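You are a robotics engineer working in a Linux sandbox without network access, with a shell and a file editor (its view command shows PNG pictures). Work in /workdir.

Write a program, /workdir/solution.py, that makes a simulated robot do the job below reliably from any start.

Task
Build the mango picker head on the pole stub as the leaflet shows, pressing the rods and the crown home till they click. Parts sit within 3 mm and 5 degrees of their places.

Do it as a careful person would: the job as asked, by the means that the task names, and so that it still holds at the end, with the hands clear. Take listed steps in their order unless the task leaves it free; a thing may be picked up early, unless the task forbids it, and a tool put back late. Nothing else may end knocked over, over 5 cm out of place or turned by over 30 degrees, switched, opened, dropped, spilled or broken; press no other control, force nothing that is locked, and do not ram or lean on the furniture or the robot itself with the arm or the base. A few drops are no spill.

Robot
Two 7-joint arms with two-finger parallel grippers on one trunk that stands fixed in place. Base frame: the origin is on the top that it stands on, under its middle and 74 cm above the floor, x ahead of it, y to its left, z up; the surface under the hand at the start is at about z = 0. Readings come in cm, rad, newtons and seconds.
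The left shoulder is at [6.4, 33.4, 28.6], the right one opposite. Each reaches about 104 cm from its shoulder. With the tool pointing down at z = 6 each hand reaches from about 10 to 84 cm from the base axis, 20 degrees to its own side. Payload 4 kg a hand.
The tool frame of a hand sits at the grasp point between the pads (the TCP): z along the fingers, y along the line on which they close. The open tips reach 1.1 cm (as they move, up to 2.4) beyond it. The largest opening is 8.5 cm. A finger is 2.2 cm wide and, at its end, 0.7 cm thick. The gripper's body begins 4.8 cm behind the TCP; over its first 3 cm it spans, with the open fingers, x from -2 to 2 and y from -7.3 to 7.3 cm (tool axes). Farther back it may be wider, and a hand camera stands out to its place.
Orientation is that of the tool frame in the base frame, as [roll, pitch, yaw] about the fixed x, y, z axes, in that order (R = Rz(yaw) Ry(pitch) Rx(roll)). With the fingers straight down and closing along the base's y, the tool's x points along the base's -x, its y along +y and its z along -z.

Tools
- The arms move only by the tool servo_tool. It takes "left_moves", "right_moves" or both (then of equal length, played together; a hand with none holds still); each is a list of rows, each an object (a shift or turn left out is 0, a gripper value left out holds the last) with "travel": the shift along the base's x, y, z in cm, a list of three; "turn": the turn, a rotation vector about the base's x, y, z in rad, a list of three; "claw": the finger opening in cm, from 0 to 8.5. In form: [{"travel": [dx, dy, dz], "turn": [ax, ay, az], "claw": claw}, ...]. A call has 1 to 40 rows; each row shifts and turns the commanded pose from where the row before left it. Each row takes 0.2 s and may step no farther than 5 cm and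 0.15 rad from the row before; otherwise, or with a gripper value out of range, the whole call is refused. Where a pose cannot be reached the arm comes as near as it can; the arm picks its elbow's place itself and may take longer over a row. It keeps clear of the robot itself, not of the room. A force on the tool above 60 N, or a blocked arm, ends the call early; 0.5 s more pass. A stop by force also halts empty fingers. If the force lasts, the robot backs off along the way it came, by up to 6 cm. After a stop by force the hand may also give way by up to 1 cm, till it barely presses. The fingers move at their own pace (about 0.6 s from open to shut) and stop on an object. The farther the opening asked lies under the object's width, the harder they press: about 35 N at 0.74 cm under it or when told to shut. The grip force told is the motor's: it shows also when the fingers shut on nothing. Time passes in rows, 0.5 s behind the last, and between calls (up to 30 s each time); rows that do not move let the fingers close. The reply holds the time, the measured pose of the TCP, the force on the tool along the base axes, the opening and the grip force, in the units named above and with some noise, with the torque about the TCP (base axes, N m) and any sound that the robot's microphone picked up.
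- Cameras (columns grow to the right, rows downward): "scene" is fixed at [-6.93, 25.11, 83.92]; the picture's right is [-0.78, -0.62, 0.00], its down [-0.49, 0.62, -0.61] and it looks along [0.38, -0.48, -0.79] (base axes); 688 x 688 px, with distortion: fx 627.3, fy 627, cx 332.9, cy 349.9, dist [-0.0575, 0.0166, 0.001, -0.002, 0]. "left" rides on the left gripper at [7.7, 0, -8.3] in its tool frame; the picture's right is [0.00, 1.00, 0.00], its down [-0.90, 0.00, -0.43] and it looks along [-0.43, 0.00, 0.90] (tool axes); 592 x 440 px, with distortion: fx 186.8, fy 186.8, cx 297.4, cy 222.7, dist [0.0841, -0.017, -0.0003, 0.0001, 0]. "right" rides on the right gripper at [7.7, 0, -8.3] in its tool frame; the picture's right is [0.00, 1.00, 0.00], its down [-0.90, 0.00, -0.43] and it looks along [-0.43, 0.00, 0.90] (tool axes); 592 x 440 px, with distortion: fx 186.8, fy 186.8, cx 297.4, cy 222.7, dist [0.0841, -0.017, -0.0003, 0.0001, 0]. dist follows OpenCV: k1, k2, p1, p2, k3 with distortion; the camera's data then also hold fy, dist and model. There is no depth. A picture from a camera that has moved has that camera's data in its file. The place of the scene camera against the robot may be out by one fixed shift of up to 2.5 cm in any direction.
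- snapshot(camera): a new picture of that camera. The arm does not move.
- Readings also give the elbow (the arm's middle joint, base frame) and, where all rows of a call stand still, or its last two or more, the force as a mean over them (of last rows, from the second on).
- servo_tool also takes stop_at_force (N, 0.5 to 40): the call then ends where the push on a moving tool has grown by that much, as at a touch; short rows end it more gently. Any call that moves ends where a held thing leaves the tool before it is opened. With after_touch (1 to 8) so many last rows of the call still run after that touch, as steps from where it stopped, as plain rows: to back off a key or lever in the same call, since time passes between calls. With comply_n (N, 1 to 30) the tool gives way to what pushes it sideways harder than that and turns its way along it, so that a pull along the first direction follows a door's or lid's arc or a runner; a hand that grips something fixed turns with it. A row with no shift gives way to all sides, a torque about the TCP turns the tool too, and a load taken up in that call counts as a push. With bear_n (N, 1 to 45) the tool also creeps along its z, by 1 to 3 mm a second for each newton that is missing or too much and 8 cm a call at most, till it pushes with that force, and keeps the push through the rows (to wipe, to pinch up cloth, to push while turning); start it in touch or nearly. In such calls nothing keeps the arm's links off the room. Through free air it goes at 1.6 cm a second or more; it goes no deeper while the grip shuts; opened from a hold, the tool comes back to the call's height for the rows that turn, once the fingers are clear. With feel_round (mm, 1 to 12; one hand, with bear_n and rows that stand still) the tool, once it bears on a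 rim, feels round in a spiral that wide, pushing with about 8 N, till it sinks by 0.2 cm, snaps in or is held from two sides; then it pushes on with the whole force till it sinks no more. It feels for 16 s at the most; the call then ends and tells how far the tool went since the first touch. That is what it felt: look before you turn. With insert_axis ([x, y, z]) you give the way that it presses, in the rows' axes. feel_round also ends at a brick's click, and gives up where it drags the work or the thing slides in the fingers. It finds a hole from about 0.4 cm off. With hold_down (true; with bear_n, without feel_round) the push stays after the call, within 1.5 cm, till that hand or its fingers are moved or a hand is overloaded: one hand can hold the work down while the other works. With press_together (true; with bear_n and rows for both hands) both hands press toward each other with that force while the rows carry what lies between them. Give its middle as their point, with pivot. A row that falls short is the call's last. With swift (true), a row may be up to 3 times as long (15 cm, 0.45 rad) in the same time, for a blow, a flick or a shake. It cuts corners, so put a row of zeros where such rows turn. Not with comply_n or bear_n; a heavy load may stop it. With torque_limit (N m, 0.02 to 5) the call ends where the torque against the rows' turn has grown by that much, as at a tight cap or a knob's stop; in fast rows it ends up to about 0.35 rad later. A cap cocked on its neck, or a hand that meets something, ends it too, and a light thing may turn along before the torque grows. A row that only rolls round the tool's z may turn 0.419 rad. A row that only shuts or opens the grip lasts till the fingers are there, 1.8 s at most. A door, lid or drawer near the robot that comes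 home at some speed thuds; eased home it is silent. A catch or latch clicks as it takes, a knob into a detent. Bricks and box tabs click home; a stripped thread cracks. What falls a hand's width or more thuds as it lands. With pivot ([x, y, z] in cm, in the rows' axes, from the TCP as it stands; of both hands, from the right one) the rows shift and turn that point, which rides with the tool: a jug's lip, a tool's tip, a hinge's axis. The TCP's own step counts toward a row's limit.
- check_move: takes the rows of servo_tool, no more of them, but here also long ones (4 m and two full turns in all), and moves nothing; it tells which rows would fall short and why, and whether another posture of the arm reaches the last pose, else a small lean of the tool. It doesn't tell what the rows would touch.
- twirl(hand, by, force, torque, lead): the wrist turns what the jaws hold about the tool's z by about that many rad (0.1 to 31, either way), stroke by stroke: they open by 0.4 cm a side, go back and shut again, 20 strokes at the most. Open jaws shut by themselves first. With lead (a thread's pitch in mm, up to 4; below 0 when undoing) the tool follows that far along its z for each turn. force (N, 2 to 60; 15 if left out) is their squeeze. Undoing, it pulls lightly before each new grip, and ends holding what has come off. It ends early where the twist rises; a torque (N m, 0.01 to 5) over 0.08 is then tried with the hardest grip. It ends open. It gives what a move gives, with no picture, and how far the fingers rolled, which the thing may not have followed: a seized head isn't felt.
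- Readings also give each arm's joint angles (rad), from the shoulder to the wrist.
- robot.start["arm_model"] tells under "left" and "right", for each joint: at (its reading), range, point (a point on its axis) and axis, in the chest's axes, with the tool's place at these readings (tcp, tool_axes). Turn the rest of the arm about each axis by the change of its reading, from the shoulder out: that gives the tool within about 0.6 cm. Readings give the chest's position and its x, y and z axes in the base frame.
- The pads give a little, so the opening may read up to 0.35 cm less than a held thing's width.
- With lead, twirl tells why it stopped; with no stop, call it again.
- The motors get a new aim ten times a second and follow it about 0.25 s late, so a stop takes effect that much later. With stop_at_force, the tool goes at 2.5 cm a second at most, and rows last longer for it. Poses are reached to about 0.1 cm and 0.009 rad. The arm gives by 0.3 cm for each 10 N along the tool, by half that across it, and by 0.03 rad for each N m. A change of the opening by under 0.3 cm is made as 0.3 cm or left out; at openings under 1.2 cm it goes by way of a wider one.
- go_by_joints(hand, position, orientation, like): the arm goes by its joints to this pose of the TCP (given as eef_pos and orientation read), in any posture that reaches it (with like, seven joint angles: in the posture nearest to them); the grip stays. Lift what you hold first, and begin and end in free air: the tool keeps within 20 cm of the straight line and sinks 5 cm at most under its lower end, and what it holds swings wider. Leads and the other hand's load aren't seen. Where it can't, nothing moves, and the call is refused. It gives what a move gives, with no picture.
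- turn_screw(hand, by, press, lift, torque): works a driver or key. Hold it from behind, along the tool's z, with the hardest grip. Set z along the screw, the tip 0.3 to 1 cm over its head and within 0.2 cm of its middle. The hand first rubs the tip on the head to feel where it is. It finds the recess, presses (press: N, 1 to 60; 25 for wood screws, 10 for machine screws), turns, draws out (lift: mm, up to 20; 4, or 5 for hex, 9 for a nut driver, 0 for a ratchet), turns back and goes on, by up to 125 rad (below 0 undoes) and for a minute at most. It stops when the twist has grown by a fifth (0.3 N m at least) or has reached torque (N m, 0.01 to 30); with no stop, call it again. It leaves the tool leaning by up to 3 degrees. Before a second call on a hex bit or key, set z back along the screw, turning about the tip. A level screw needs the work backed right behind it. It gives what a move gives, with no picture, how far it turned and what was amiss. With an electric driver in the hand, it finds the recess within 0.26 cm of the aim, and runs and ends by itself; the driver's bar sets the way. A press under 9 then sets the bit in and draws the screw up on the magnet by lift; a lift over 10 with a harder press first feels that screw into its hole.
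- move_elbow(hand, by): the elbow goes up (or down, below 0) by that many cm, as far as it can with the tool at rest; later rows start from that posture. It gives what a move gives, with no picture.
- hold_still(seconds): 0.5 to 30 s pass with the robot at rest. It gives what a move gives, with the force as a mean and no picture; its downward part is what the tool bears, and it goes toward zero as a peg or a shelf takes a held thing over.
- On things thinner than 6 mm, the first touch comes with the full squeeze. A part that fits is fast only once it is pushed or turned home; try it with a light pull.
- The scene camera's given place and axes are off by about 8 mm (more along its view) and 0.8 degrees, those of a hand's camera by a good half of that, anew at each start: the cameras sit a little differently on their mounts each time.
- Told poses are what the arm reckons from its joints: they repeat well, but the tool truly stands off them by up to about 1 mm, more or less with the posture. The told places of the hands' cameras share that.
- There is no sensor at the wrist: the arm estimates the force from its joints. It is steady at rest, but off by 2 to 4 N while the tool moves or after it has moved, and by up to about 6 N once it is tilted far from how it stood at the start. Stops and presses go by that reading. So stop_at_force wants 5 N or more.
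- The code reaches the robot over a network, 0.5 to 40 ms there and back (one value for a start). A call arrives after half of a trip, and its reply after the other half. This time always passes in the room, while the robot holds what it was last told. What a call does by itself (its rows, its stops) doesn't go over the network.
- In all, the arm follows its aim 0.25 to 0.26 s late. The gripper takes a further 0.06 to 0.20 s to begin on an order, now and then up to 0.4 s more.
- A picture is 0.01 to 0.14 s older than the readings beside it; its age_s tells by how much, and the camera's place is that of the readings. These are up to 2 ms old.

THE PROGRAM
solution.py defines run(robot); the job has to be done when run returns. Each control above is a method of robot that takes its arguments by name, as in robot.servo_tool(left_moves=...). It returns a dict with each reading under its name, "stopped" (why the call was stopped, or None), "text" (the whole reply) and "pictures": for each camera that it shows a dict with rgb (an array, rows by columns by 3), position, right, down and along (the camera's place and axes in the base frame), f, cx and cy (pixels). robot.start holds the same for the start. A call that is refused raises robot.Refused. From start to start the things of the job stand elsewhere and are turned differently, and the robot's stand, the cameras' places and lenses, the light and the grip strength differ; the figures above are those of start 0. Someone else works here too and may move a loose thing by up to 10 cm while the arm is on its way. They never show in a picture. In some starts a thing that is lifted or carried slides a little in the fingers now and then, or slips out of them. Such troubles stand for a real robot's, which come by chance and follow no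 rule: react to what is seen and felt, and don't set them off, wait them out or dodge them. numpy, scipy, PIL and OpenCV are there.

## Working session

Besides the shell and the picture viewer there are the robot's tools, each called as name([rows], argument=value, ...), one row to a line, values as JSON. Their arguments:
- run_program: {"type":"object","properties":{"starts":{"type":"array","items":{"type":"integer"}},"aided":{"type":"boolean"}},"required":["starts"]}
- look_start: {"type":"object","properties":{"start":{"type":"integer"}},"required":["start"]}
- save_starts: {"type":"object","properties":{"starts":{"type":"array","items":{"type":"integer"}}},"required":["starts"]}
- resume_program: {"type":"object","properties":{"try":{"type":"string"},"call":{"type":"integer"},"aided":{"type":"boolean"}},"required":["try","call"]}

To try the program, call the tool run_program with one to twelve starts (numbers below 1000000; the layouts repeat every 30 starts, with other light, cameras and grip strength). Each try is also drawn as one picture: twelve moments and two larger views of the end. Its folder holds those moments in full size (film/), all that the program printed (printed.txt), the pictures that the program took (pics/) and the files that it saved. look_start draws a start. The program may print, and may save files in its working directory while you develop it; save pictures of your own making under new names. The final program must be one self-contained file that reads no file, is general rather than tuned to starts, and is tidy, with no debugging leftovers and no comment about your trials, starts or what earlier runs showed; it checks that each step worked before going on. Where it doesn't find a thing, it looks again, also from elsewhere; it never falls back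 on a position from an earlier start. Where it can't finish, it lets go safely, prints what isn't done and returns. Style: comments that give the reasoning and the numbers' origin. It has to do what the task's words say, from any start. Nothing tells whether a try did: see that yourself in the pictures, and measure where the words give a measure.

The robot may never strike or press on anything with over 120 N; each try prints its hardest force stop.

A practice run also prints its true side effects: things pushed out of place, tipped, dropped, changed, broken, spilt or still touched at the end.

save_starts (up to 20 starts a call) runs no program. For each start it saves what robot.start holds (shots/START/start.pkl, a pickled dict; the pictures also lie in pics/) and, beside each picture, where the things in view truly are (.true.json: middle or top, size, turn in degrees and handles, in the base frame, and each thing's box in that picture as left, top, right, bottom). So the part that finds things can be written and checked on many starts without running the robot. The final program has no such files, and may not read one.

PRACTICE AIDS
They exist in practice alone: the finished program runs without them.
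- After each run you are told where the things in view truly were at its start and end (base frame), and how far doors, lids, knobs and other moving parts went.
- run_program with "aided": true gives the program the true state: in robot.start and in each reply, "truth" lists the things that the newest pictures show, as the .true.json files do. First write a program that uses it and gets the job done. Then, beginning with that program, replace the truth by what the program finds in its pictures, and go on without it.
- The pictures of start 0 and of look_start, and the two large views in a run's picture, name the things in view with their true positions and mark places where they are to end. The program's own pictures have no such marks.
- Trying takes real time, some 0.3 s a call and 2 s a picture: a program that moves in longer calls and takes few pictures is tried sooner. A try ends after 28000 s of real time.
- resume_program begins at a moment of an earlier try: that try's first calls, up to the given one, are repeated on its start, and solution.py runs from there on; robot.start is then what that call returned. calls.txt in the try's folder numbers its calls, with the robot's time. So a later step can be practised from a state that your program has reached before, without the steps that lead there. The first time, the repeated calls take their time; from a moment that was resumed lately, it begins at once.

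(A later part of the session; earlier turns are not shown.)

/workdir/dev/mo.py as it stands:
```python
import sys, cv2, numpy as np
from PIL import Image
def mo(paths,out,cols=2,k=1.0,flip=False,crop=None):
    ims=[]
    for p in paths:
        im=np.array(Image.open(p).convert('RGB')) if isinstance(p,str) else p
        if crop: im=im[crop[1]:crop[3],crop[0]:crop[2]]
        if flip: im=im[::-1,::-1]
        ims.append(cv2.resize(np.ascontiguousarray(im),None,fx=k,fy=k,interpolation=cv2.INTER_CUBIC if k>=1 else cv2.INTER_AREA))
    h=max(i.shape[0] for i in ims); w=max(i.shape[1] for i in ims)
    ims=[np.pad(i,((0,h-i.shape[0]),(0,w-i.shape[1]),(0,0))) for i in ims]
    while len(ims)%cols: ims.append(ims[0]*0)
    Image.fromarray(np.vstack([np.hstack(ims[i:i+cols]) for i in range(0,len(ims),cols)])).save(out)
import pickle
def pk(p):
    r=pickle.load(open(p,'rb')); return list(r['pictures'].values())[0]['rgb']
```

```bash
cd /workdir && ls -la . dev runs && cat dev/p1_shapes.py
```

```text
.:
total 36
drwxr-xr-x  7 agent agent 4096 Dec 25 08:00 .
drwxr-xr-x 22 root  root  4096 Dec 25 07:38 ..
drwxr-xr-x  2 agent agent 4096 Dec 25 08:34 dev
drwxr-xr-x  2 agent agent 4096 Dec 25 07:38 pics
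drwxr-xr-x 11 agent agent 4096 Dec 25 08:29 runs
drwxr-xr-x 32 agent agent 4096 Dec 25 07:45 shots
-rw-r--r--  1 agent agent 3563 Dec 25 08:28 solution.py
drwxr-xr-x  3 agent agent 4096 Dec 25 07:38 start0

dev:
total 10708
drwxr-xr-x 2 agent agent    4096 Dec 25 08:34 .
drwxr-xr-x 7 agent agent    4096 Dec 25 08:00 ..
-rw-r--r-- 1 agent agent 1680454 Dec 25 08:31 a.png
-rw-r--r-- 1 agent agent 2207169 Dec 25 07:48 b.png
-rw-r--r-- 1 agent agent    2270 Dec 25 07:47 base.py
-rw-r--r-- 1 agent agent    1748 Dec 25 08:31 col.py
-rw-r--r-- 1 agent agent     325 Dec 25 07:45 crop.py
-rw-r--r-- 1 agent agent     675 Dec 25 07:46 e1.py
-rw-r--r-- 1 agent agent    1213 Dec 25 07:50 e2.py
-rw-r--r-- 1 agent agent    2135 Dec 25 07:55 e3.py
-rw-r--r-- 1 agent agent    2440 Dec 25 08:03 e4.py
-rw-r--r-- 1 agent agent    2271 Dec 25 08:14 e5.py
-rw-r--r-- 1 agent agent    1287 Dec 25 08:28 e6.py
-rw-r--r-- 1 agent agent    2460 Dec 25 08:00 fitdims.py
-rw-r--r-- 1 agent agent    7378 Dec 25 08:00 geo.py
-rw-r--r-- 1 agent agent    1500 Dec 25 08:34 lib.py
-rw-r--r-- 1 agent agent 2278300 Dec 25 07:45 m_scene0.png
-rw-r--r-- 1 agent agent 2362889 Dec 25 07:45 m_scene1.png
-rw-r--r-- 1 agent agent 2308535 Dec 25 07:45 m_scene2.png
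-rw-r--r-- 1 agent agent    1084 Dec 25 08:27 mast.py
-rw-r--r-- 1 agent agent     826 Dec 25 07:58 mo.py
-rw-r--r-- 1 agent agent    1271 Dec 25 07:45 mont.py
-rw-r--r-- 1 agent agent   13657 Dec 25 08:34 p1_shapes.py
-rw-r--r-- 1 agent agent   12610 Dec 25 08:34 p2_vision.py
-rw-r--r-- 1 agent agent     902 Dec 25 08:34 t_find.py
-rw-r--r-- 1 agent agent      81 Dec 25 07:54 tri.py
-rw-r--r-- 1 agent agent     350 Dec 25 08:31 truth.py

runs:
total 44
drwxr-xr-x 11 agent agent 4096 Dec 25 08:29 .
drwxr-xr-x  7 agent agent 4096 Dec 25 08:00 ..
drwxr-xr-x  3 agent agent 4096 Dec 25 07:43 002_start1
drwxr-xr-x  4 agent agent 4096 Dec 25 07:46 004_start0
drwxr-xr-x  4 agent agent 4096 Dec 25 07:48 005_start0
drwxr-xr-x  4 agent agent 4096 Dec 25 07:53 006_start0
drwxr-xr-x  4 agent agent 4096 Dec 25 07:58 007_start0
drwxr-xr-x  4 agent agent 4096 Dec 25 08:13 008_start0
drwxr-xr-x  4 agent agent 4096 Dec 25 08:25 009_start0
drwxr-xr-x  4 agent agent 4096 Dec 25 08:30 010_start24
drwxr-xr-x  4 agent agent 4096 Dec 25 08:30 010_start9
"""Builds the mango picker head on the pole stub, in the leaflet's order:
hub on the hex spigot, cushion on the hub's peg, three neighbouring rods, the
other three, crown on the rods. Rods and crown are pressed till they click.

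Every part is found by colour, measured by fitting its known outline to the
hand camera's pictures, and measured again in the fingers before it is set in.
Lengths are in cm, angles in rad and forces in N, in the base frame.
"""
import itertools

import cv2
import numpy as np
from scipy.spatial.transform import Rotation

X, Y, Z = np.eye(3)
PI = np.pi


# ---------------------------------------------------------------- geometry

def rot(vector):
    return Rotation.from_rotvec(vector).as_matrix()


def rotvec(matrix):
    return Rotation.from_matrix(matrix).as_rotvec()


def norm(v):
    return np.linalg.norm(v, axis=-1)


def unit(v):
    return v / np.maximum(norm(v), 1e-12)[..., None]


def wrap(angle, period=2 * PI):
    return (angle + period / 2) % period - period / 2


def heading(angle):
    return np.array([np.cos(angle), np.sin(angle), 0.0])


def swing(a, b):
    """The shortest rotation that takes direction a to direction b."""
    axis = np.cross(a, b)
    return rot(unit(axis) * np.arctan2(norm(axis), a @ b))


def ring(radius, count, z=0.0, first=0.0):
    return np.array([radius * heading(first + 2 * PI * k / count) + z * Z for k in range(count)])


def corners(x, y, z=0.0):
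    return np.array([(x, y, z), (-x, y, z), (-x, -y, z), (x, -y, z)], float)


def grid(xs, ys, zs):
    return np.array(list(itertools.product(xs, ys, zs)), float)


def border(x, y, z=0.0, count=4):
    """Points along the four sides of a rectangle."""
    c = corners(x, y, z)
    return np.vstack([np.linspace(a, b, count, endpoint=False) for a, b in zip(c, np.roll(c, -1, 0))])


class Pose:
    """A rigid placement: point in parent = R @ point + p."""

    def __init__(self, p=(0, 0, 0), R=None):
        self.p = np.array(p, float)
        self.R = np.eye(3) if R is None else R

    def __matmul__(self, other):
        return Pose(self(other.p), self.R @ other.R)

    def __call__(self, points):
        return np.asarray(points, float) @ self.R.T + self.p

    def inv(self):
        return Pose(-self.p @ self.R, self.R.T)

    def shifted(self, by):
        return Pose(self.p + by, self.R)

    def turned(self, by, about):
        return Pose(rot(by) @ (self.p - about) + about, rot(by) @ self.R)

    @property
    def axis(self):
        return self.R[:, 2]

    @property
    def lean(self):
        """Angle between the own z and straight up."""
        return np.arccos(np.clip(self.R[2, 2], -1, 1))

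    @property
    def yaw(self):
        level = swing(self.axis, Z) @ self.R
        return np.arctan2(level[1, 0], level[0, 0])


def upright(p, yaw=0.0):
    return Pose(p, rot(Z * yaw))


class Shape:
    """A part as convex solids (for hiding and clearance) and edge samples (for fitting)."""

    def __init__(self):
        self.points = np.zeros((0, 3))
        self.tangents = np.zeros((0, 3))
        self.flanks = np.zeros((0, 7))  # cylinder stations: centre, axis, radius
        self.solids = np.zeros((0, 14, 4))  # 14 planes each: normal . x <= offset

    def _edge(self, points, tangents):
        self.points = np.vstack([self.points, points])
        self.tangents = np.vstack([self.tangents, tangents])

    def solid(self, normals, offsets):
        planes = np.c_[normals, offsets]
        self.solids = np.concatenate([self.solids, planes[None, np.arange(14) % len(planes)]])

    def line(self, a, b, count):
        a, b = np.array(a, float), np.array(b, float)
        self._edge(a + (np.arange(count)[:, None] + 0.5) / count * (b - a), np.tile(unit(b - a), (count, 1)))

    def circle(self, centre, radius, count, axis=Z):
        out = ring(1, count, first=PI / count) @ swing(Z, axis).T
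        self._edge(np.array(centre) + radius * out, np.cross(axis, out))

    def cylinder(self, a, b, radius, stations=0, rims=(0, 0)):
        a, b = np.array(a, float), np.array(b, float)
        axis = unit(b - a)
        for k in range(stations):
            self.flanks = np.vstack([self.flanks, np.r_[a + (k + 0.5) / stations * (b - a), axis, radius]])
        for centre, count in zip((a, b), rims):
            if count:
                self.circle(centre, radius, count, axis)
        out = ring(1, 12) @ swing(Z, axis).T  # an inscribed 12-gon never hides its own rims
        self.solid(np.r_[out, [axis, -axis]], np.r_[out @ a + radius * np.cos(PI / 12), axis @ b, -axis @ a])

    def prism(self, outline, z0, z1, foot=0, top=0, upright_edges=0):
        """outline runs anticlockwise; the counts are samples on each edge."""
        normals, offsets = [Z, -Z], [z1, -z0]
        for a, b in zip(outline, np.roll(outline, -1, 0)):
            normals.append(unit(np.cross(b - a, Z)))
            offsets.append(normals[-1] @ a)
            for start, end, count in ((a + z0 * Z, b + z0 * Z, foot), (a + z1 * Z, b + z1 * Z, top),
                                      (a + z0 * Z, a + z1 * Z, upright_edges)):
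                if count:
                    self.line(start, end, count)
        self.solid(normals, offsets)

    def outline(self, eye):
        """Edge samples and their directions; cylinder flanks depend on the eye's place."""
        centre, axis, radius = self.flanks[:, :3], self.flanks[:, 3:6], self.flanks[:, 6:]
        to_eye = eye - centre
        to_eye -= axis * (to_eye * axis).sum(1, keepdims=True)
        k = np.minimum(radius / np.maximum(norm(to_eye), 1e-6)[:, None], 1)
        across = np.cross(axis, unit(to_eye)) * np.sqrt(1 - k * k) * radius
        centre = centre + unit(to_eye) * k * radius
        return (np.vstack([self.points, centre + across, centre - across]),
                np.vstack([self.tangents, axis, axis]))

    def hides(self, points, eye):
        """Which lines of sight from the eye to the points pass through a solid."""
        normals, offsets = self.solids[..., :3], self.solids[..., 3] - 0.03
        near = (points @ normals.reshape(-1, 3).T).reshape(len(points), *offsets.shape) - offsets
        far = normals @ eye - offsets
        cross = near / np.where(near == far, 1e-9, near - far)
        enter = np.where(near > 0, np.where(far > 0, 2, cross), 0).max(2)
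        leave = np.where((far > 0) & (near <= 0), cross, 1).min(2)
        return (enter < leave).any(1)

    def distance(self, points):
        """Distance to the solids, a little too small near their corners."""
        planes = self.solids.reshape(-1, 4)
        return (points @ planes[:, :3].T - planes[:, 3]).reshape(len(points), -1, 14).max(2).min(1)


# ------------------------------------------------------------------- parts
# Sizes were measured by fitting these outlines to close pictures from many
# sides. Each part's origin is the middle of its foot.

PITCH_RADIUS = 4.8  # circle of the six sockets, on hub and crown alike
SIXTH = PI / 3
POLE_TOP = 5.0  # the hub's sleeve comes to rest here
SPIGOT_TOP = 7.7
DISC_TOP = 4.0  # on the hub; cushion and rods come to rest here
SOCKET_TOP = 5.4
PEG_TOP = 6.0
PEG_WIDTH = 1.8
CUSHION_WIDTH = 5.8
CUSHION_HEIGHT = 3.1
ROD_WIDTH = 0.8
ROD_LENGTH = 11.0
CROWN_DEPTH = 1.2  # how far the rods reach into the crown
BLOCK_TOP = 3.4
BLOCK_HOLES = grid((-5, 0, 5), (-2.8, 2.8), (0.8,))  # where the rods' feet stand


class Part(Shape):
    """A shape with what the search needs to know of it.

    probes: (colour, points, weight); a positive weight wants that colour at
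    the points, a negative one wants it absent. period: the turn about its z
    after which it looks the same. hull: a plain shape round it, for clearance.
    """

    def __init__(self, name, period, radius, height):
        super().__init__()
        self.name, self.period, self.radius, self.height = name, period, radius, height
        self.probes = []
        self.hull = Shape()
        self.hull.cylinder((0, 0, 0), (0, 0, height), radius * 1.04)


def make_stub():
    part = Part("pole stub", PI, 1.6, SPIGOT_TOP)
    part.prism(corners(5, 4), 0, 0.56, foot=10, top=10)
    for screw in corners(3.8, 2.8, 0.7):
        part.circle(screw, 0.4, 10)
    part.cylinder((0, 0, 0.56), (0, 0, POLE_TOP), 1.6, 6, (20, 20))
    # The spigot's flats face along the plate's long side, as the hub's sockets do.
    part.prism(ring(0.95, 6, first=PI / 6), POLE_TOP, 7.45, top=3, upright_edges=4)
    part.prism(ring(0.78, 6, first=PI / 6), 7.45, SPIGOT_TOP, top=3)
    part.probes = [("grey", border(4.2, 3.2, 0.5), 1.3), ("grey", border(6.2, 5.2), -1),
                   ("grey", grid((0,), (0,), (1, 2, 3, 4)), -0.5)]
    return part


def make_hub():
    part = Part("hub", SIXTH, 5.8, PEG_TOP)
    part.cylinder((0, 0, 0), (0, 0, 3.4), 1.6, 4, (20, 0))
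    part.cylinder((0, 0, 3.4), (0, 0, 3.8), 5.8)
    part.circle((0, 0, 3.95), 5.82, 72)
    for socket in ring(PITCH_RADIUS, 6):
        part.cylinder(socket + DISC_TOP * Z, socket + SOCKET_TOP * Z, 0.89, 3, (12, 16))
        part.circle(socket + 5.38 * Z, 0.42, 12)
    part.cylinder((0, 0, DISC_TOP), (0, 0, 5.82), PEG_WIDTH / 2, 3, (12, 16))
    part.probes = [("red", np.r_[ring(5.2, 12, 4), ring(2.5, 6, 4)], 1), ("red", ring(7, 16, 4), -1),
                   ("grey", ring(7.5, 16, 4), -0.5)]
    return part


def make_cushion():
    part = Part("cushion", 0, CUSHION_WIDTH / 2, CUSHION_HEIGHT)
    part.cylinder((0, 0, 0), (0, 0, 2.76), part.radius, 5, (40, 48))
    part.cylinder((0, 0, 2.76), (0, 0, CUSHION_HEIGHT), 2.6)
    part.probes = [("dark", np.r_[ring(2.3, 10, 3), ring(1, 4, 3), ring(2.3, 6, 1)], 1),
                   ("grey", ring(4.6, 16, 2), -1)]
    return part


def make_crown():
    part = Part("crown", SIXTH, 5.75, 6.9)
    for radius, z in itertools.product((4.48, 5.11), (0.3, 1.8)):
        part.circle((0, 0, z), radius, 54)
    for a, b in zip(ring(1, 18), ring(1, 18, first=PI / 9)):
        part.prism(np.array([5.11 * a, 5.11 * b, 4.55 * b, 4.55 * a]), 0.3, 1.8)
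    inside = [ring(PITCH_RADIUS, 18, 1)]
    for out in ring(1, 6):
        part.cylinder(PITCH_RADIUS * out, PITCH_RADIUS * out + 1.8 * Z, 0.93, 2, (12, 14))
        # Each finger rises straight and then bends inward in two pieces.
        knots = [r * out + z * Z for r, z in ((4.8, 1.8), (4.8, 4.13), (4.23, 5.79), (3.31, 6.63))]
        for k in range(3):
            part.cylinder(knots[k], knots[k + 1], 0.36, 3, (0, 10 if k == 2 else 0))
        inside.append(knots[1:3])
    part.probes = [("yellow", np.vstack(inside), 1.2), ("yellow", np.r_[ring(1.5, 6, 1), ring(7.5, 12, 1)], -0.7),
                   ("red", ring(3, 6, 1), -0.5), ("grey", np.r_[ring(1.5, 6, 1), ring(7, 12, 1)], -0.5)]
    return part


def make_rod():
    part = Part("rod", 0, ROD_WIDTH / 2, ROD_LENGTH)
    part.cylinder((0, 0, 0.08), (0, 0, ROD_LENGTH - 0.08), part.radius, 24, (12, 12))
    return part


def make_block():
    part = Part("rod block", PI, 7.8, BLOCK_TOP)
    part.prism(corners(7.8, 5.2), 0, BLOCK_TOP, foot=8, top=20, upright_edges=3)
    for hole in BLOCK_HOLES:
        part.circle((*hole[:2], BLOCK_TOP), 0.48, 8)
    part.hull = Shape()
    part.hull.solids = part.solids
    top = np.r_[border(7.0, 4.4, BLOCK_TOP, 6), grid((-2.5, 2.5), (-2, 0, 2), (BLOCK_TOP,))]
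    part.probes = [("pale", top, 1.2), ("pale", border(8.8, 6.2, BLOCK_TOP, 6), -1)]
    return part


def make_leaflet():
    """A card 42 wide that leans back by 30 degrees, on a foot 19.3 deep."""
    part = Part("leaflet", 2 * PI, 21, 26.5)
    up, out = np.array([0, 0.5, 0.866]), np.array([0, -0.866, 0.5])

    def face(x, s):
        return x * X - 9.65 * Y + s * up

    rim = [face(-21, 0), face(21, 0), face(21, 30.6), face(-21, 30.6)]
    for a, b in zip(rim, np.roll(rim, -1, 0)):
        part.line(a, b, 24)
    part.solid([out, X, -X, Y, Z, -Z], [out @ rim[0], 21, 21, 9.65, 26.5, 0])
    part.hull = Shape()
    part.hull.solids = part.solids
    rows = (1.2, 8, 15, 22)
    paper = [face(x, 1.2) for x in range(-16, 17, 4)] + [face(x, s) for x in (-19.8, -10, 0, 10, 19.8) for s in rows]
    beside = [face(x, 0) - 1.5 * Y for x in range(-20, 21, 4)] + [face(x, s) for x in (-23, 23) for s in rows[:2]]
    part.probes = [("paper", np.array(paper), 1), ("paper", np.array(beside), -1)]
    return part


STUB, HUB, CUSHION, CROWN = make_stub(), make_hub(), make_cushion(), make_crown()
ROD, BLOCK, LEAFLET = make_rod(), make_block(), make_leaflet()


class Thing:
    """A part at a pose."""

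    def __init__(self, part, pose):
        self.part, self.pose = part, pose

    @property
    def middle(self):
        return self.pose(Z * self.part.height / 2)

    def hides(self, points, eye):
        back = self.pose.inv()
        return self.part.hides(back(points), back(eye))

    def distance(self, points):
        return self.part.hull.distance(self.pose.inv()(points))


def tip_reach(opening):
    """How far the finger tips reach beyond the TCP: 2.4 shut, 1.1 open, on the links' arc."""
    return np.interp(opening, (0, 2, 4, 6, 8.5), (2.4, 2.35, 2.2, 1.85, 1.1))


def gripper_shape(opening):
    """Pads, finger links and body in the tool frame, a little large, to mask them in pictures."""
    shape, tip, half = Shape(), tip_reach(opening), opening / 2
    boxes = ((1.2, half - 0.08, half + 0.85, tip - 4, tip + 0.1), (0.9, half, half + 1.5, tip - 4, tip - 0.4),
             (1.5, half, half + 3.3, tip - 6.5, tip - 3.6), (2.1, 0, max(4, half + 3.3), -9, tip - 5.8))
    for (x, y0, y1, z0, z1), side in itertools.product(boxes, (1, -1)):
        shape.prism(corners(x, (y1 - y0) / 2) + side * (y0 + y1) / 2 * Y, z0, z1)
    return shape
```

```bash
cd /workdir && cat dev/p2_vision.py && cat dev/lib.py dev/base.py dev/truth.py
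```

```text
# ------------------------------------------------------------------ vision

def sample(image, uv):
    """The image at sub-pixel places; uv is rows x columns x 2."""
    uv = uv.astype(np.float32)
    return cv2.remap(image, uv[..., 0], uv[..., 1], cv2.INTER_LINEAR, borderMode=cv2.BORDER_REPLICATE)


def ramp(values, low, high):
    return np.clip((values - low) / (high - low), 0, 1)


class Camera:
    """What is learnt about one hand camera while working."""

    def __init__(self):
        self.mount = np.zeros(6)  # true minus told pose: shift and turn in the camera's axes
        self.wood = None  # the table's colour, which stands in for a white balance
        self.calibrated = False


class View:
    """One picture, with the gripper as it stood then."""

    def __init__(self, picture, camera, tool, opening):
        self.camera, self.tool = camera, tool
        axes = np.c_[picture["right"], picture["down"], picture["along"]]
        self.told = Pose(picture["position"], Rotation.from_matrix(axes).as_matrix())
        self.focal = np.array([picture["f"], picture.get("fy", picture["f"])])
        self.centre = np.array([picture["cx"], picture["cy"]])
        self.dist = np.array(picture.get("dist", np.zeros(5)))
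        self.gripper = Thing(gripper_shape(opening), tool)
        rgb = picture["rgb"].astype(np.float32)
        self.size = np.array(rgb.shape[1::-1])
        # Roots even out the grain between dark and bright; colour counts for more than shading.
        r, g, b = np.sqrt(cv2.GaussianBlur(rgb, (0, 0), 0.6) + 10).transpose(2, 0, 1)
        self.features = np.dstack([(r + g + b) / 3, 2 * (r - g), 1.5 * (b - g)])
        r, g, b = np.log(cv2.GaussianBlur(rgb, (0, 0), 0.8) + 8).transpose(2, 0, 1)
        self.tones = np.dstack([g, r + b - 2 * g, b - r])  # brightness, red against yellow, coolness
        self._colours = None

    def pose(self, mount=None):
        mount = self.camera.mount if mount is None else mount
        return self.told @ Pose(mount[:3], rot(mount[3:]))

    def project(self, points, mount=None):
        local = self.pose(mount).inv()(points)
        x, y = np.clip(local[:, :2] / np.maximum(local[:, 2:], 1e-3), -50, 50).T
        k1, k2, p1, p2, k3 = self.dist
        r2 = np.minimum(x * x + y * y, 4)  # the lens polynomial folds back outside the picture
        gain = 1 + r2 * (k1 + r2 * (k2 + r2 * k3))
        return np.c_[x * gain + 2 * p1 * x * y + p2 * (r2 + 2 * x * x),
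                     y * gain + 2 * p2 * x * y + p1 * (r2 + 2 * y * y)] * self.focal + self.centre

    def shows(self, uv):
        return ((uv > 3) & (uv < self.size - 4)).all(1)

    @property
    def colours(self):
        """Maps from 0 to 1 of the parts' colours, and "clear" where the gripper is not in the way.

        The limits lie between the tones measured on the parts and on the
        table, in logarithms relative to the table.
        """
        if self._colours is None:
            upper = self.tones[:250].reshape(-1, 3)[::7]  # the rows that the gripper leaves free
            if self.camera.wood is None:
                self.camera.wood = np.median(upper[upper[:, 2] < np.percentile(upper[:, 2], 60)], axis=0)
            woody = norm(upper[:, 1:] - self.camera.wood[1:]) < 0.15
            exposure = np.median(upper[woody, 0]) if woody.sum() > 500 else self.camera.wood[0]
            light, redness, cool = (self.tones - np.r_[exposure, self.camera.wood[1:]]).transpose(2, 0, 1)
            grey = ramp(cool, 0.15, 0.32) * (1 - ramp(np.abs(redness), 0.2, 0.3))
            pale = ramp(light / 3 - redness, 0.04, 0.14) * (1 - ramp(-redness, 0.2, 0.3)) * (1 - grey)
            columns, rows = np.meshgrid(np.arange(0, self.size[0], 4), np.arange(0, self.size[1], 4))
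            rays = np.c_[(np.c_[columns.ravel(), rows.ravel()] - self.centre) / self.focal, np.ones(rows.size)]
            blocked = self.gripper.hides(self.pose()(20 * rays), self.pose().p).reshape(rows.shape)
            blocked = cv2.dilate(blocked.astype(np.uint8), np.ones((5, 5), np.uint8))
            self._colours = {
                "red": ramp(redness, 0.15, 0.3), "yellow": ramp(-redness, 0.2, 0.4), "grey": grey, "pale": pale,
                "dark": grey * ramp(-light, 0, 0.2), "paper": grey * ramp(light, -0.1, 0.1),
                "clear": 1 - cv2.resize(blocked, tuple(self.size), interpolation=cv2.INTER_NEAREST)}
            self._colours = {name: image.astype(np.float32) for name, image in self._colours.items()}
        return self._colours


def colour_search(part, views, centre, span, rest, count):
    """The best few poses of a part that rests on the table within span of centre.

    The pictures are mapped onto level planes at the probes' heights, so that
    moving the part is a mere shift of those maps. What no picture shows adds nothing.
    """
    cell, pad = 0.5, int(2 * (part.radius + 8))
    size = 2 * int(span / cell) + 1
    steps = (np.arange(size + 2 * pad) - size // 2 - pad) * cell
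    xs, ys = np.meshgrid(centre[0] + steps, centre[1] + steps, indexing="ij")
    planes = {}

    def plane(colour, z):
        if (colour, z) not in planes:
            total, seen = 0, 0
            for view in views:
                uv = view.project(np.c_[xs.ravel(), ys.ravel(), np.full(xs.size, z)])
                weight = view.shows(uv).reshape(xs.shape)
                uv = uv.reshape(*xs.shape, 2)
                weight = weight * sample(view.colours["clear"], uv)
                total, seen = total + weight * sample(view.colours[colour], uv), seen + weight
            planes[colour, z] = (total / np.maximum(seen, 1e-3)).astype(np.float32)
        return planes[colour, z]

    period = part.period if rest.lean < 0.01 else 2 * PI
    yaws = np.arange(0, period - 1e-6, min(0.2, 1.2 / part.radius)) if period else [0.0]
    scores = np.zeros((len(yaws), size, size), np.float32)
    for score, yaw in zip(scores, yaws):
        for colour, points, weight in part.probes:
            for x, y, z in (upright((0, 0, 0), yaw) @ rest)(points):
                i, j = pad + round(x / cell), pad + round(y / cell)
                score += weight / len(points) * plane(colour, round(2 * z) / 2)[i:i + size, j:j + size]
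    best, found = scores.max(0), []
    for _ in range(count):
        i, j = np.unravel_index(best.argmax(), best.shape)
        place = np.array([xs[pad + i, 0], ys[0, pad + j], 0])
        found.append((float(best[i, j]), upright(place, yaws[scores[:, i, j].argmax()]) @ rest))
        best[max(i - 8, 0):i + 9, max(j - 8, 0):j + 9] = -9
    return found


class Match:
    """The picture's edges that lie within window pixels of a thing's outline."""

    def __init__(self, view, thing, window, others=(), visible=None):
        self.view, self.part = view, thing.part
        eye = view.pose().p
        local, tangents = thing.part.outline(thing.pose.inv()(eye))
        points = thing.pose(local)
        uv = view.project(points)
        if visible is None:
            visible = view.shows(uv)
            for blocker in (view.gripper, thing, *others):
                if visible.any():
                    visible[visible] = ~blocker.hides(points[visible], eye)
        self.visible, self.local, uv = visible, local[visible], uv[visible]
        along = unit(view.project(points[visible] + 0.01 * tangents[visible] @ thing.pose.R.T) - uv)
        self.normals = np.c_[-along[:, 1], along[:, 0]]
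        self.uv, self.weights, self.quality = uv, np.zeros(len(uv)), 0.0
        if len(uv) < 8:
            return
        offsets = np.arange(-window - 1.5, window + 1.6, 0.5)
        across = uv[:, None] + offsets[None, :, None] * self.normals[:, None]
        profile = sum(sample(view.features, across + k * along[:, None]) for k in (-1, 0, 1)) / 3
        step, offsets = norm(profile[:, 4:] - profile[:, :-4]), offsets[3:-3]
        before, here, after = step[:, :-2], step[:, 1:-1], step[:, 2:]
        merit = ((here > before) & (here >= after)) * here * np.exp(-(offsets / window) ** 2)
        pick = np.arange(len(uv)), merit.argmax(1)
        a, b, c = before[pick], here[pick], after[pick]
        offset = offsets[pick[1]] + np.clip(0.25 * (a - c) / np.minimum(a - 2 * b + c, -1e-6), -0.5, 0.5)
        self.uv = uv + offset[:, None] * self.normals
        self.weights = (merit[pick] > 0) * ramp(b, 0.35, 1.85)  # grain alone stays under 0.35
        self.quality = float(np.mean(np.minimum(2.5 * self.weights, 1) * np.exp(-offset ** 2)))

    def misfit(self, pose, mount=None):
        return ((self.view.project(pose(self.local), mount) - self.uv) * self.normals).sum(1)


def robust_solve(residuals, weights, x, scale):
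    """One reweighted Gauss-Newton step; x counts in standard deviations of its prior."""
    r = residuals(x)
    jacobian = np.array([(residuals(x + 1e-3 * e) - r) / 1e-3 for e in np.eye(len(x))]).T
    step = np.zeros(len(x))
    for _ in range(4):
        w = weights / (1 + ((r + jacobian @ step) / scale) ** 2)
        step = -np.linalg.solve(jacobian.T @ (jacobian * w[:, None]) + np.eye(len(x)), jacobian.T @ (w * r) + x)
    return x + step


ON_TABLE = (2, 2, 0, 0, 0, 0.3)  # spreads of shift and turn for a part that stands on a known level
WIDE, CLOSE = (8, 6, 4, 3, 2, 1.5), (3, 2, 1.5)  # search windows in pixels, step by step


def fit(thing, views, spread, windows, others=(), axes=None, pivot=None):
    """The thing moved so that its outline lies on the edges, and the share of the outline found.

    spread says how far it may be off, along and about the axes through pivot.
    """
    axes = np.eye(3) if axes is None else axes
    pivot = thing.middle if pivot is None else pivot
    free = np.diag(np.array(spread, float))[:, np.array(spread) > 0]

    def pose(x):
        twist = free @ x
        return thing.pose.turned(axes @ twist[3:], pivot).shifted(axes @ twist[:3])

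    x, visible = np.zeros(free.shape[1]), [None] * len(views)
    for k, window in enumerate((*windows, 1.5)):
        if k == len(windows) - 2:
            visible = [None] * len(views)
        moved = Thing(thing.part, pose(x))
        matches = [Match(view, moved, window, others, seen) for view, seen in zip(views, visible)]
        visible = [match.visible for match in matches]
        weights = np.concatenate([match.weights for match in matches])
        if k == len(windows) or len(weights) < 8:
            break
        x = robust_solve(lambda x: np.concatenate([match.misfit(pose(x)) for match in matches]),
                         weights, x, 0.3 * window)
    return moved, sum(match.quality * len(match.weights) for match in matches) / max(len(weights), 1)


def find(part, views, centre, span, others=(), rest=Pose(), count=3):
    """The best match of a part on the table: (thing, colour score, outline share)."""
    best = None, 0.0, 0.0
    for score, pose in colour_search(part, views, centre, span, rest, count):
        if score < 0.25 or any(other.part is LEAFLET and other.distance(pose.p[None] + Z)[0] < 0 for other in others):
            continue
        # Colour tells nothing of the hub's turn, so the outline is tried every 15 degrees.
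        turns = np.arange(4) * SIXTH / 4 if part is HUB else (0,)
        for turn in turns:
            thing, quality = fit(Thing(part, pose @ upright((0, 0, 0), turn)), views, ON_TABLE, WIDE[1:], others)
            if score + 2 * quality > best[1] + 2 * best[2]:
                best = thing, score, quality
    return best


def calibrate(camera, views, sightings, others):
    """Solves for the camera's mount and the true pose of a fixed thing seen from several sides.

    sightings are the thing as fitted to each view alone; they only pair up
    outline and edges. The mount is told to about 0.5 cm and 0.01 rad.
    """
    first = sightings[0]
    matches = [Match(view, thing, 1.5, others) for view, thing in zip(views, sightings)]
    spread = np.array([0.5, 0.5, 0.5, 0.01, 0.01, 0.01, 2, 2, 0.1, 0.1])

    def unpack(x):
        x = x * spread
        return x[:6], first.pose.turned(Z * x[9], first.pose.p).shifted(x[6:9])

    def residuals(x):
        mount, pose = unpack(x)
        return np.concatenate([match.misfit(pose, mount) for match in matches])

    x = np.zeros(10)
    for scale in (20, 3, 1, 0.6, 0.45, 0.45):
        x = robust_solve(residuals, np.concatenate([match.weights for match in matches]), x, scale)
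        camera.mount, pose = unpack(x)
        if scale <= 1:
            matches = [Match(view, Thing(first.part, pose), 1.5, others) for view in views]
    return Thing(first.part, pose), min(match.quality for match in matches)
import sys,pickle,json,glob,time; sys.path.insert(0,'/workdir/dev')
import os
for _n in ('p1_shapes','p2_vision','p3_motion','p4_task'):
    if os.path.exists(f'/workdir/dev/{_n}.py'): exec(compile(open(f'/workdir/dev/{_n}.py').read(),_n,'exec'))
from truth import truth
from mo import mo,pk
from PIL import Image
np.set_printoptions(precision=3,suppress=True,linewidth=160)
def tool_of(pic):
    R=Rotation.from_matrix(np.c_[pic['right'],pic['down'],pic['along']]).as_matrix()
    C=np.c_[[0,1,0],unit(np.array([-.9023,0,-.4311])),unit(np.array([-.4311,0,.9023]))]
    Rt=R@C.T; return Pose(np.array(pic['position'])-Rt@[7.68,0,-8.37],Rt)
def view_of(pic,cam,w=8.5):
    v=View(pic,cam,tool_of(pic),w); v.rgb=pic['rgb']; return v
def load(png,cam,w=8.5):
    pic=json.load(open(png[:-4]+'.json')); pic['rgb']=np.array(Image.open(png).convert('RGB')); return view_of(pic,cam,w)
def draw(v,things,k=3,margin=15,others=(),full=False):
    uv=[];wt=[]
    for t in things:
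        m=Match(v,t,1.5,others); uv.append(v.project(t.pose(m.local))); wt.append(m.weights)
    uv=np.vstack(uv); wt=np.concatenate(wt)
    if len(uv)==0 or full: lo,hi=np.array([0,0]),v.size
    else: lo=np.maximum(uv.min(0)-margin,0).astype(int); hi=(uv.max(0)+margin).astype(int)
    im=cv2.resize(v.rgb[lo[1]:hi[1],lo[0]:hi[0]],None,fx=k,fy=k,interpolation=cv2.INTER_CUBIC)
    for a,w in zip(uv,wt): cv2.circle(im,tuple(np.round(((a-lo+.5)*k-.5)).astype(int).tolist()),1,(0,255,0) if w>.2 else (0,120,255),-1)
    return im
import numpy as np, cv2, pickle, time
from scipy.spatial.transform import Rotation as Rot

def rz(a): return Rot.from_rotvec([0,0,a]).as_matrix()
DOWN = np.diag([-1.0, 1.0, -1.0])
def down(yaw=0.0, pitch=0.0):
    """fingers down, camera on the near side at yaw 0; pitch>0 swings the fingers forward"""
    return rz(yaw) @ Rot.from_rotvec([0,-pitch,0]).as_matrix() @ DOWN

class Arm:
    def __init__(s, robot, side):
        s.robot, s.side = robot, side
        s.take(robot.start)
        s.p, s.R = s.mp.copy(), s.mR.copy()
    def take(s, r):
        s.r = r
        s.mp = np.array(r[s.side+'_eef_pos'], float)
        s.mR = Rot.from_euler('xyz', r[s.side+'_orientation']).as_matrix()
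        s.f = np.array(r[s.side+'_contact_force']); s.w = r[s.side+'_grip_width']
    def rows(s, p, R, step=4.0, claw=None):
        d = np.asarray(p,float)-s.p; w = Rot.from_matrix(R@s.R.T).as_rotvec()
        n = max(1,int(np.ceil(max(np.linalg.norm(d)/step, np.linalg.norm(w)/0.14))))
        row = {'travel': (d/n).tolist(), 'turn': (w/n).tolist()}
        if claw is not None: row['claw']=claw
        return [dict(row) for _ in range(n)]
    def servo(s, rows, **k):
        r = s.robot.servo_tool(**{s.side+'_moves': rows}, **k)
        s.take(r); 
        if r['stopped']: print('STOPPED', r['stopped'])
        return r
    def go(s, p, R=None, step=4.0, claw=None, **k):
        s.p, s.R = s.mp.copy(), s.mR.copy()
        R = s.R if R is None else R
        rows = s.rows(p,R,step,claw)
        r = s.servo(rows, **k)
        print(s.side,'go',np.round(p,2),'->',s.mp, 'ang err',np.round(Rot.from_matrix(R@s.mR.T).as_rotvec(),3), s.f, s.w, 'pics',list(r.get('pictures',{})))
        return r
    def snap(s, name=None):
        r = s.robot.snapshot(camera=s.side); r['tool']=(s.mp.copy(),s.mR.copy())
        if name: pickle.dump(r, open(name+'.pkl','wb'))
        return r
    def cam_at(s, c, target, yaw):
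        """tool pose such that the camera is at c and looks at target"""
        c=np.asarray(c,float); d=np.asarray(target,float)-c; d/=np.linalg.norm(d)
        if yaw is None: yaw=np.arctan2(d[1],d[0])
        ang=np.arctan2(d[0]*np.cos(yaw)+d[1]*np.sin(yaw),-d[2])
        R=down(yaw,ang-np.arctan2(.43,.9))
        return c-R@np.array([7.7,0,-8.3]),R
import pickle,json,numpy as np
def truth(s):
    s%=30; T={}
    for cam in ['scene','left','right']:
        for t in json.load(open(f'/workdir/shots/{s}/pics/000_{cam}.true.json'))['things']: T[(t['name'].split()[-1],tuple(t['centre']))]=t
    out={}
    for (n,c),t in T.items(): out.setdefault(n,[]).append((np.array(c),t['yaw']))
    return out
```

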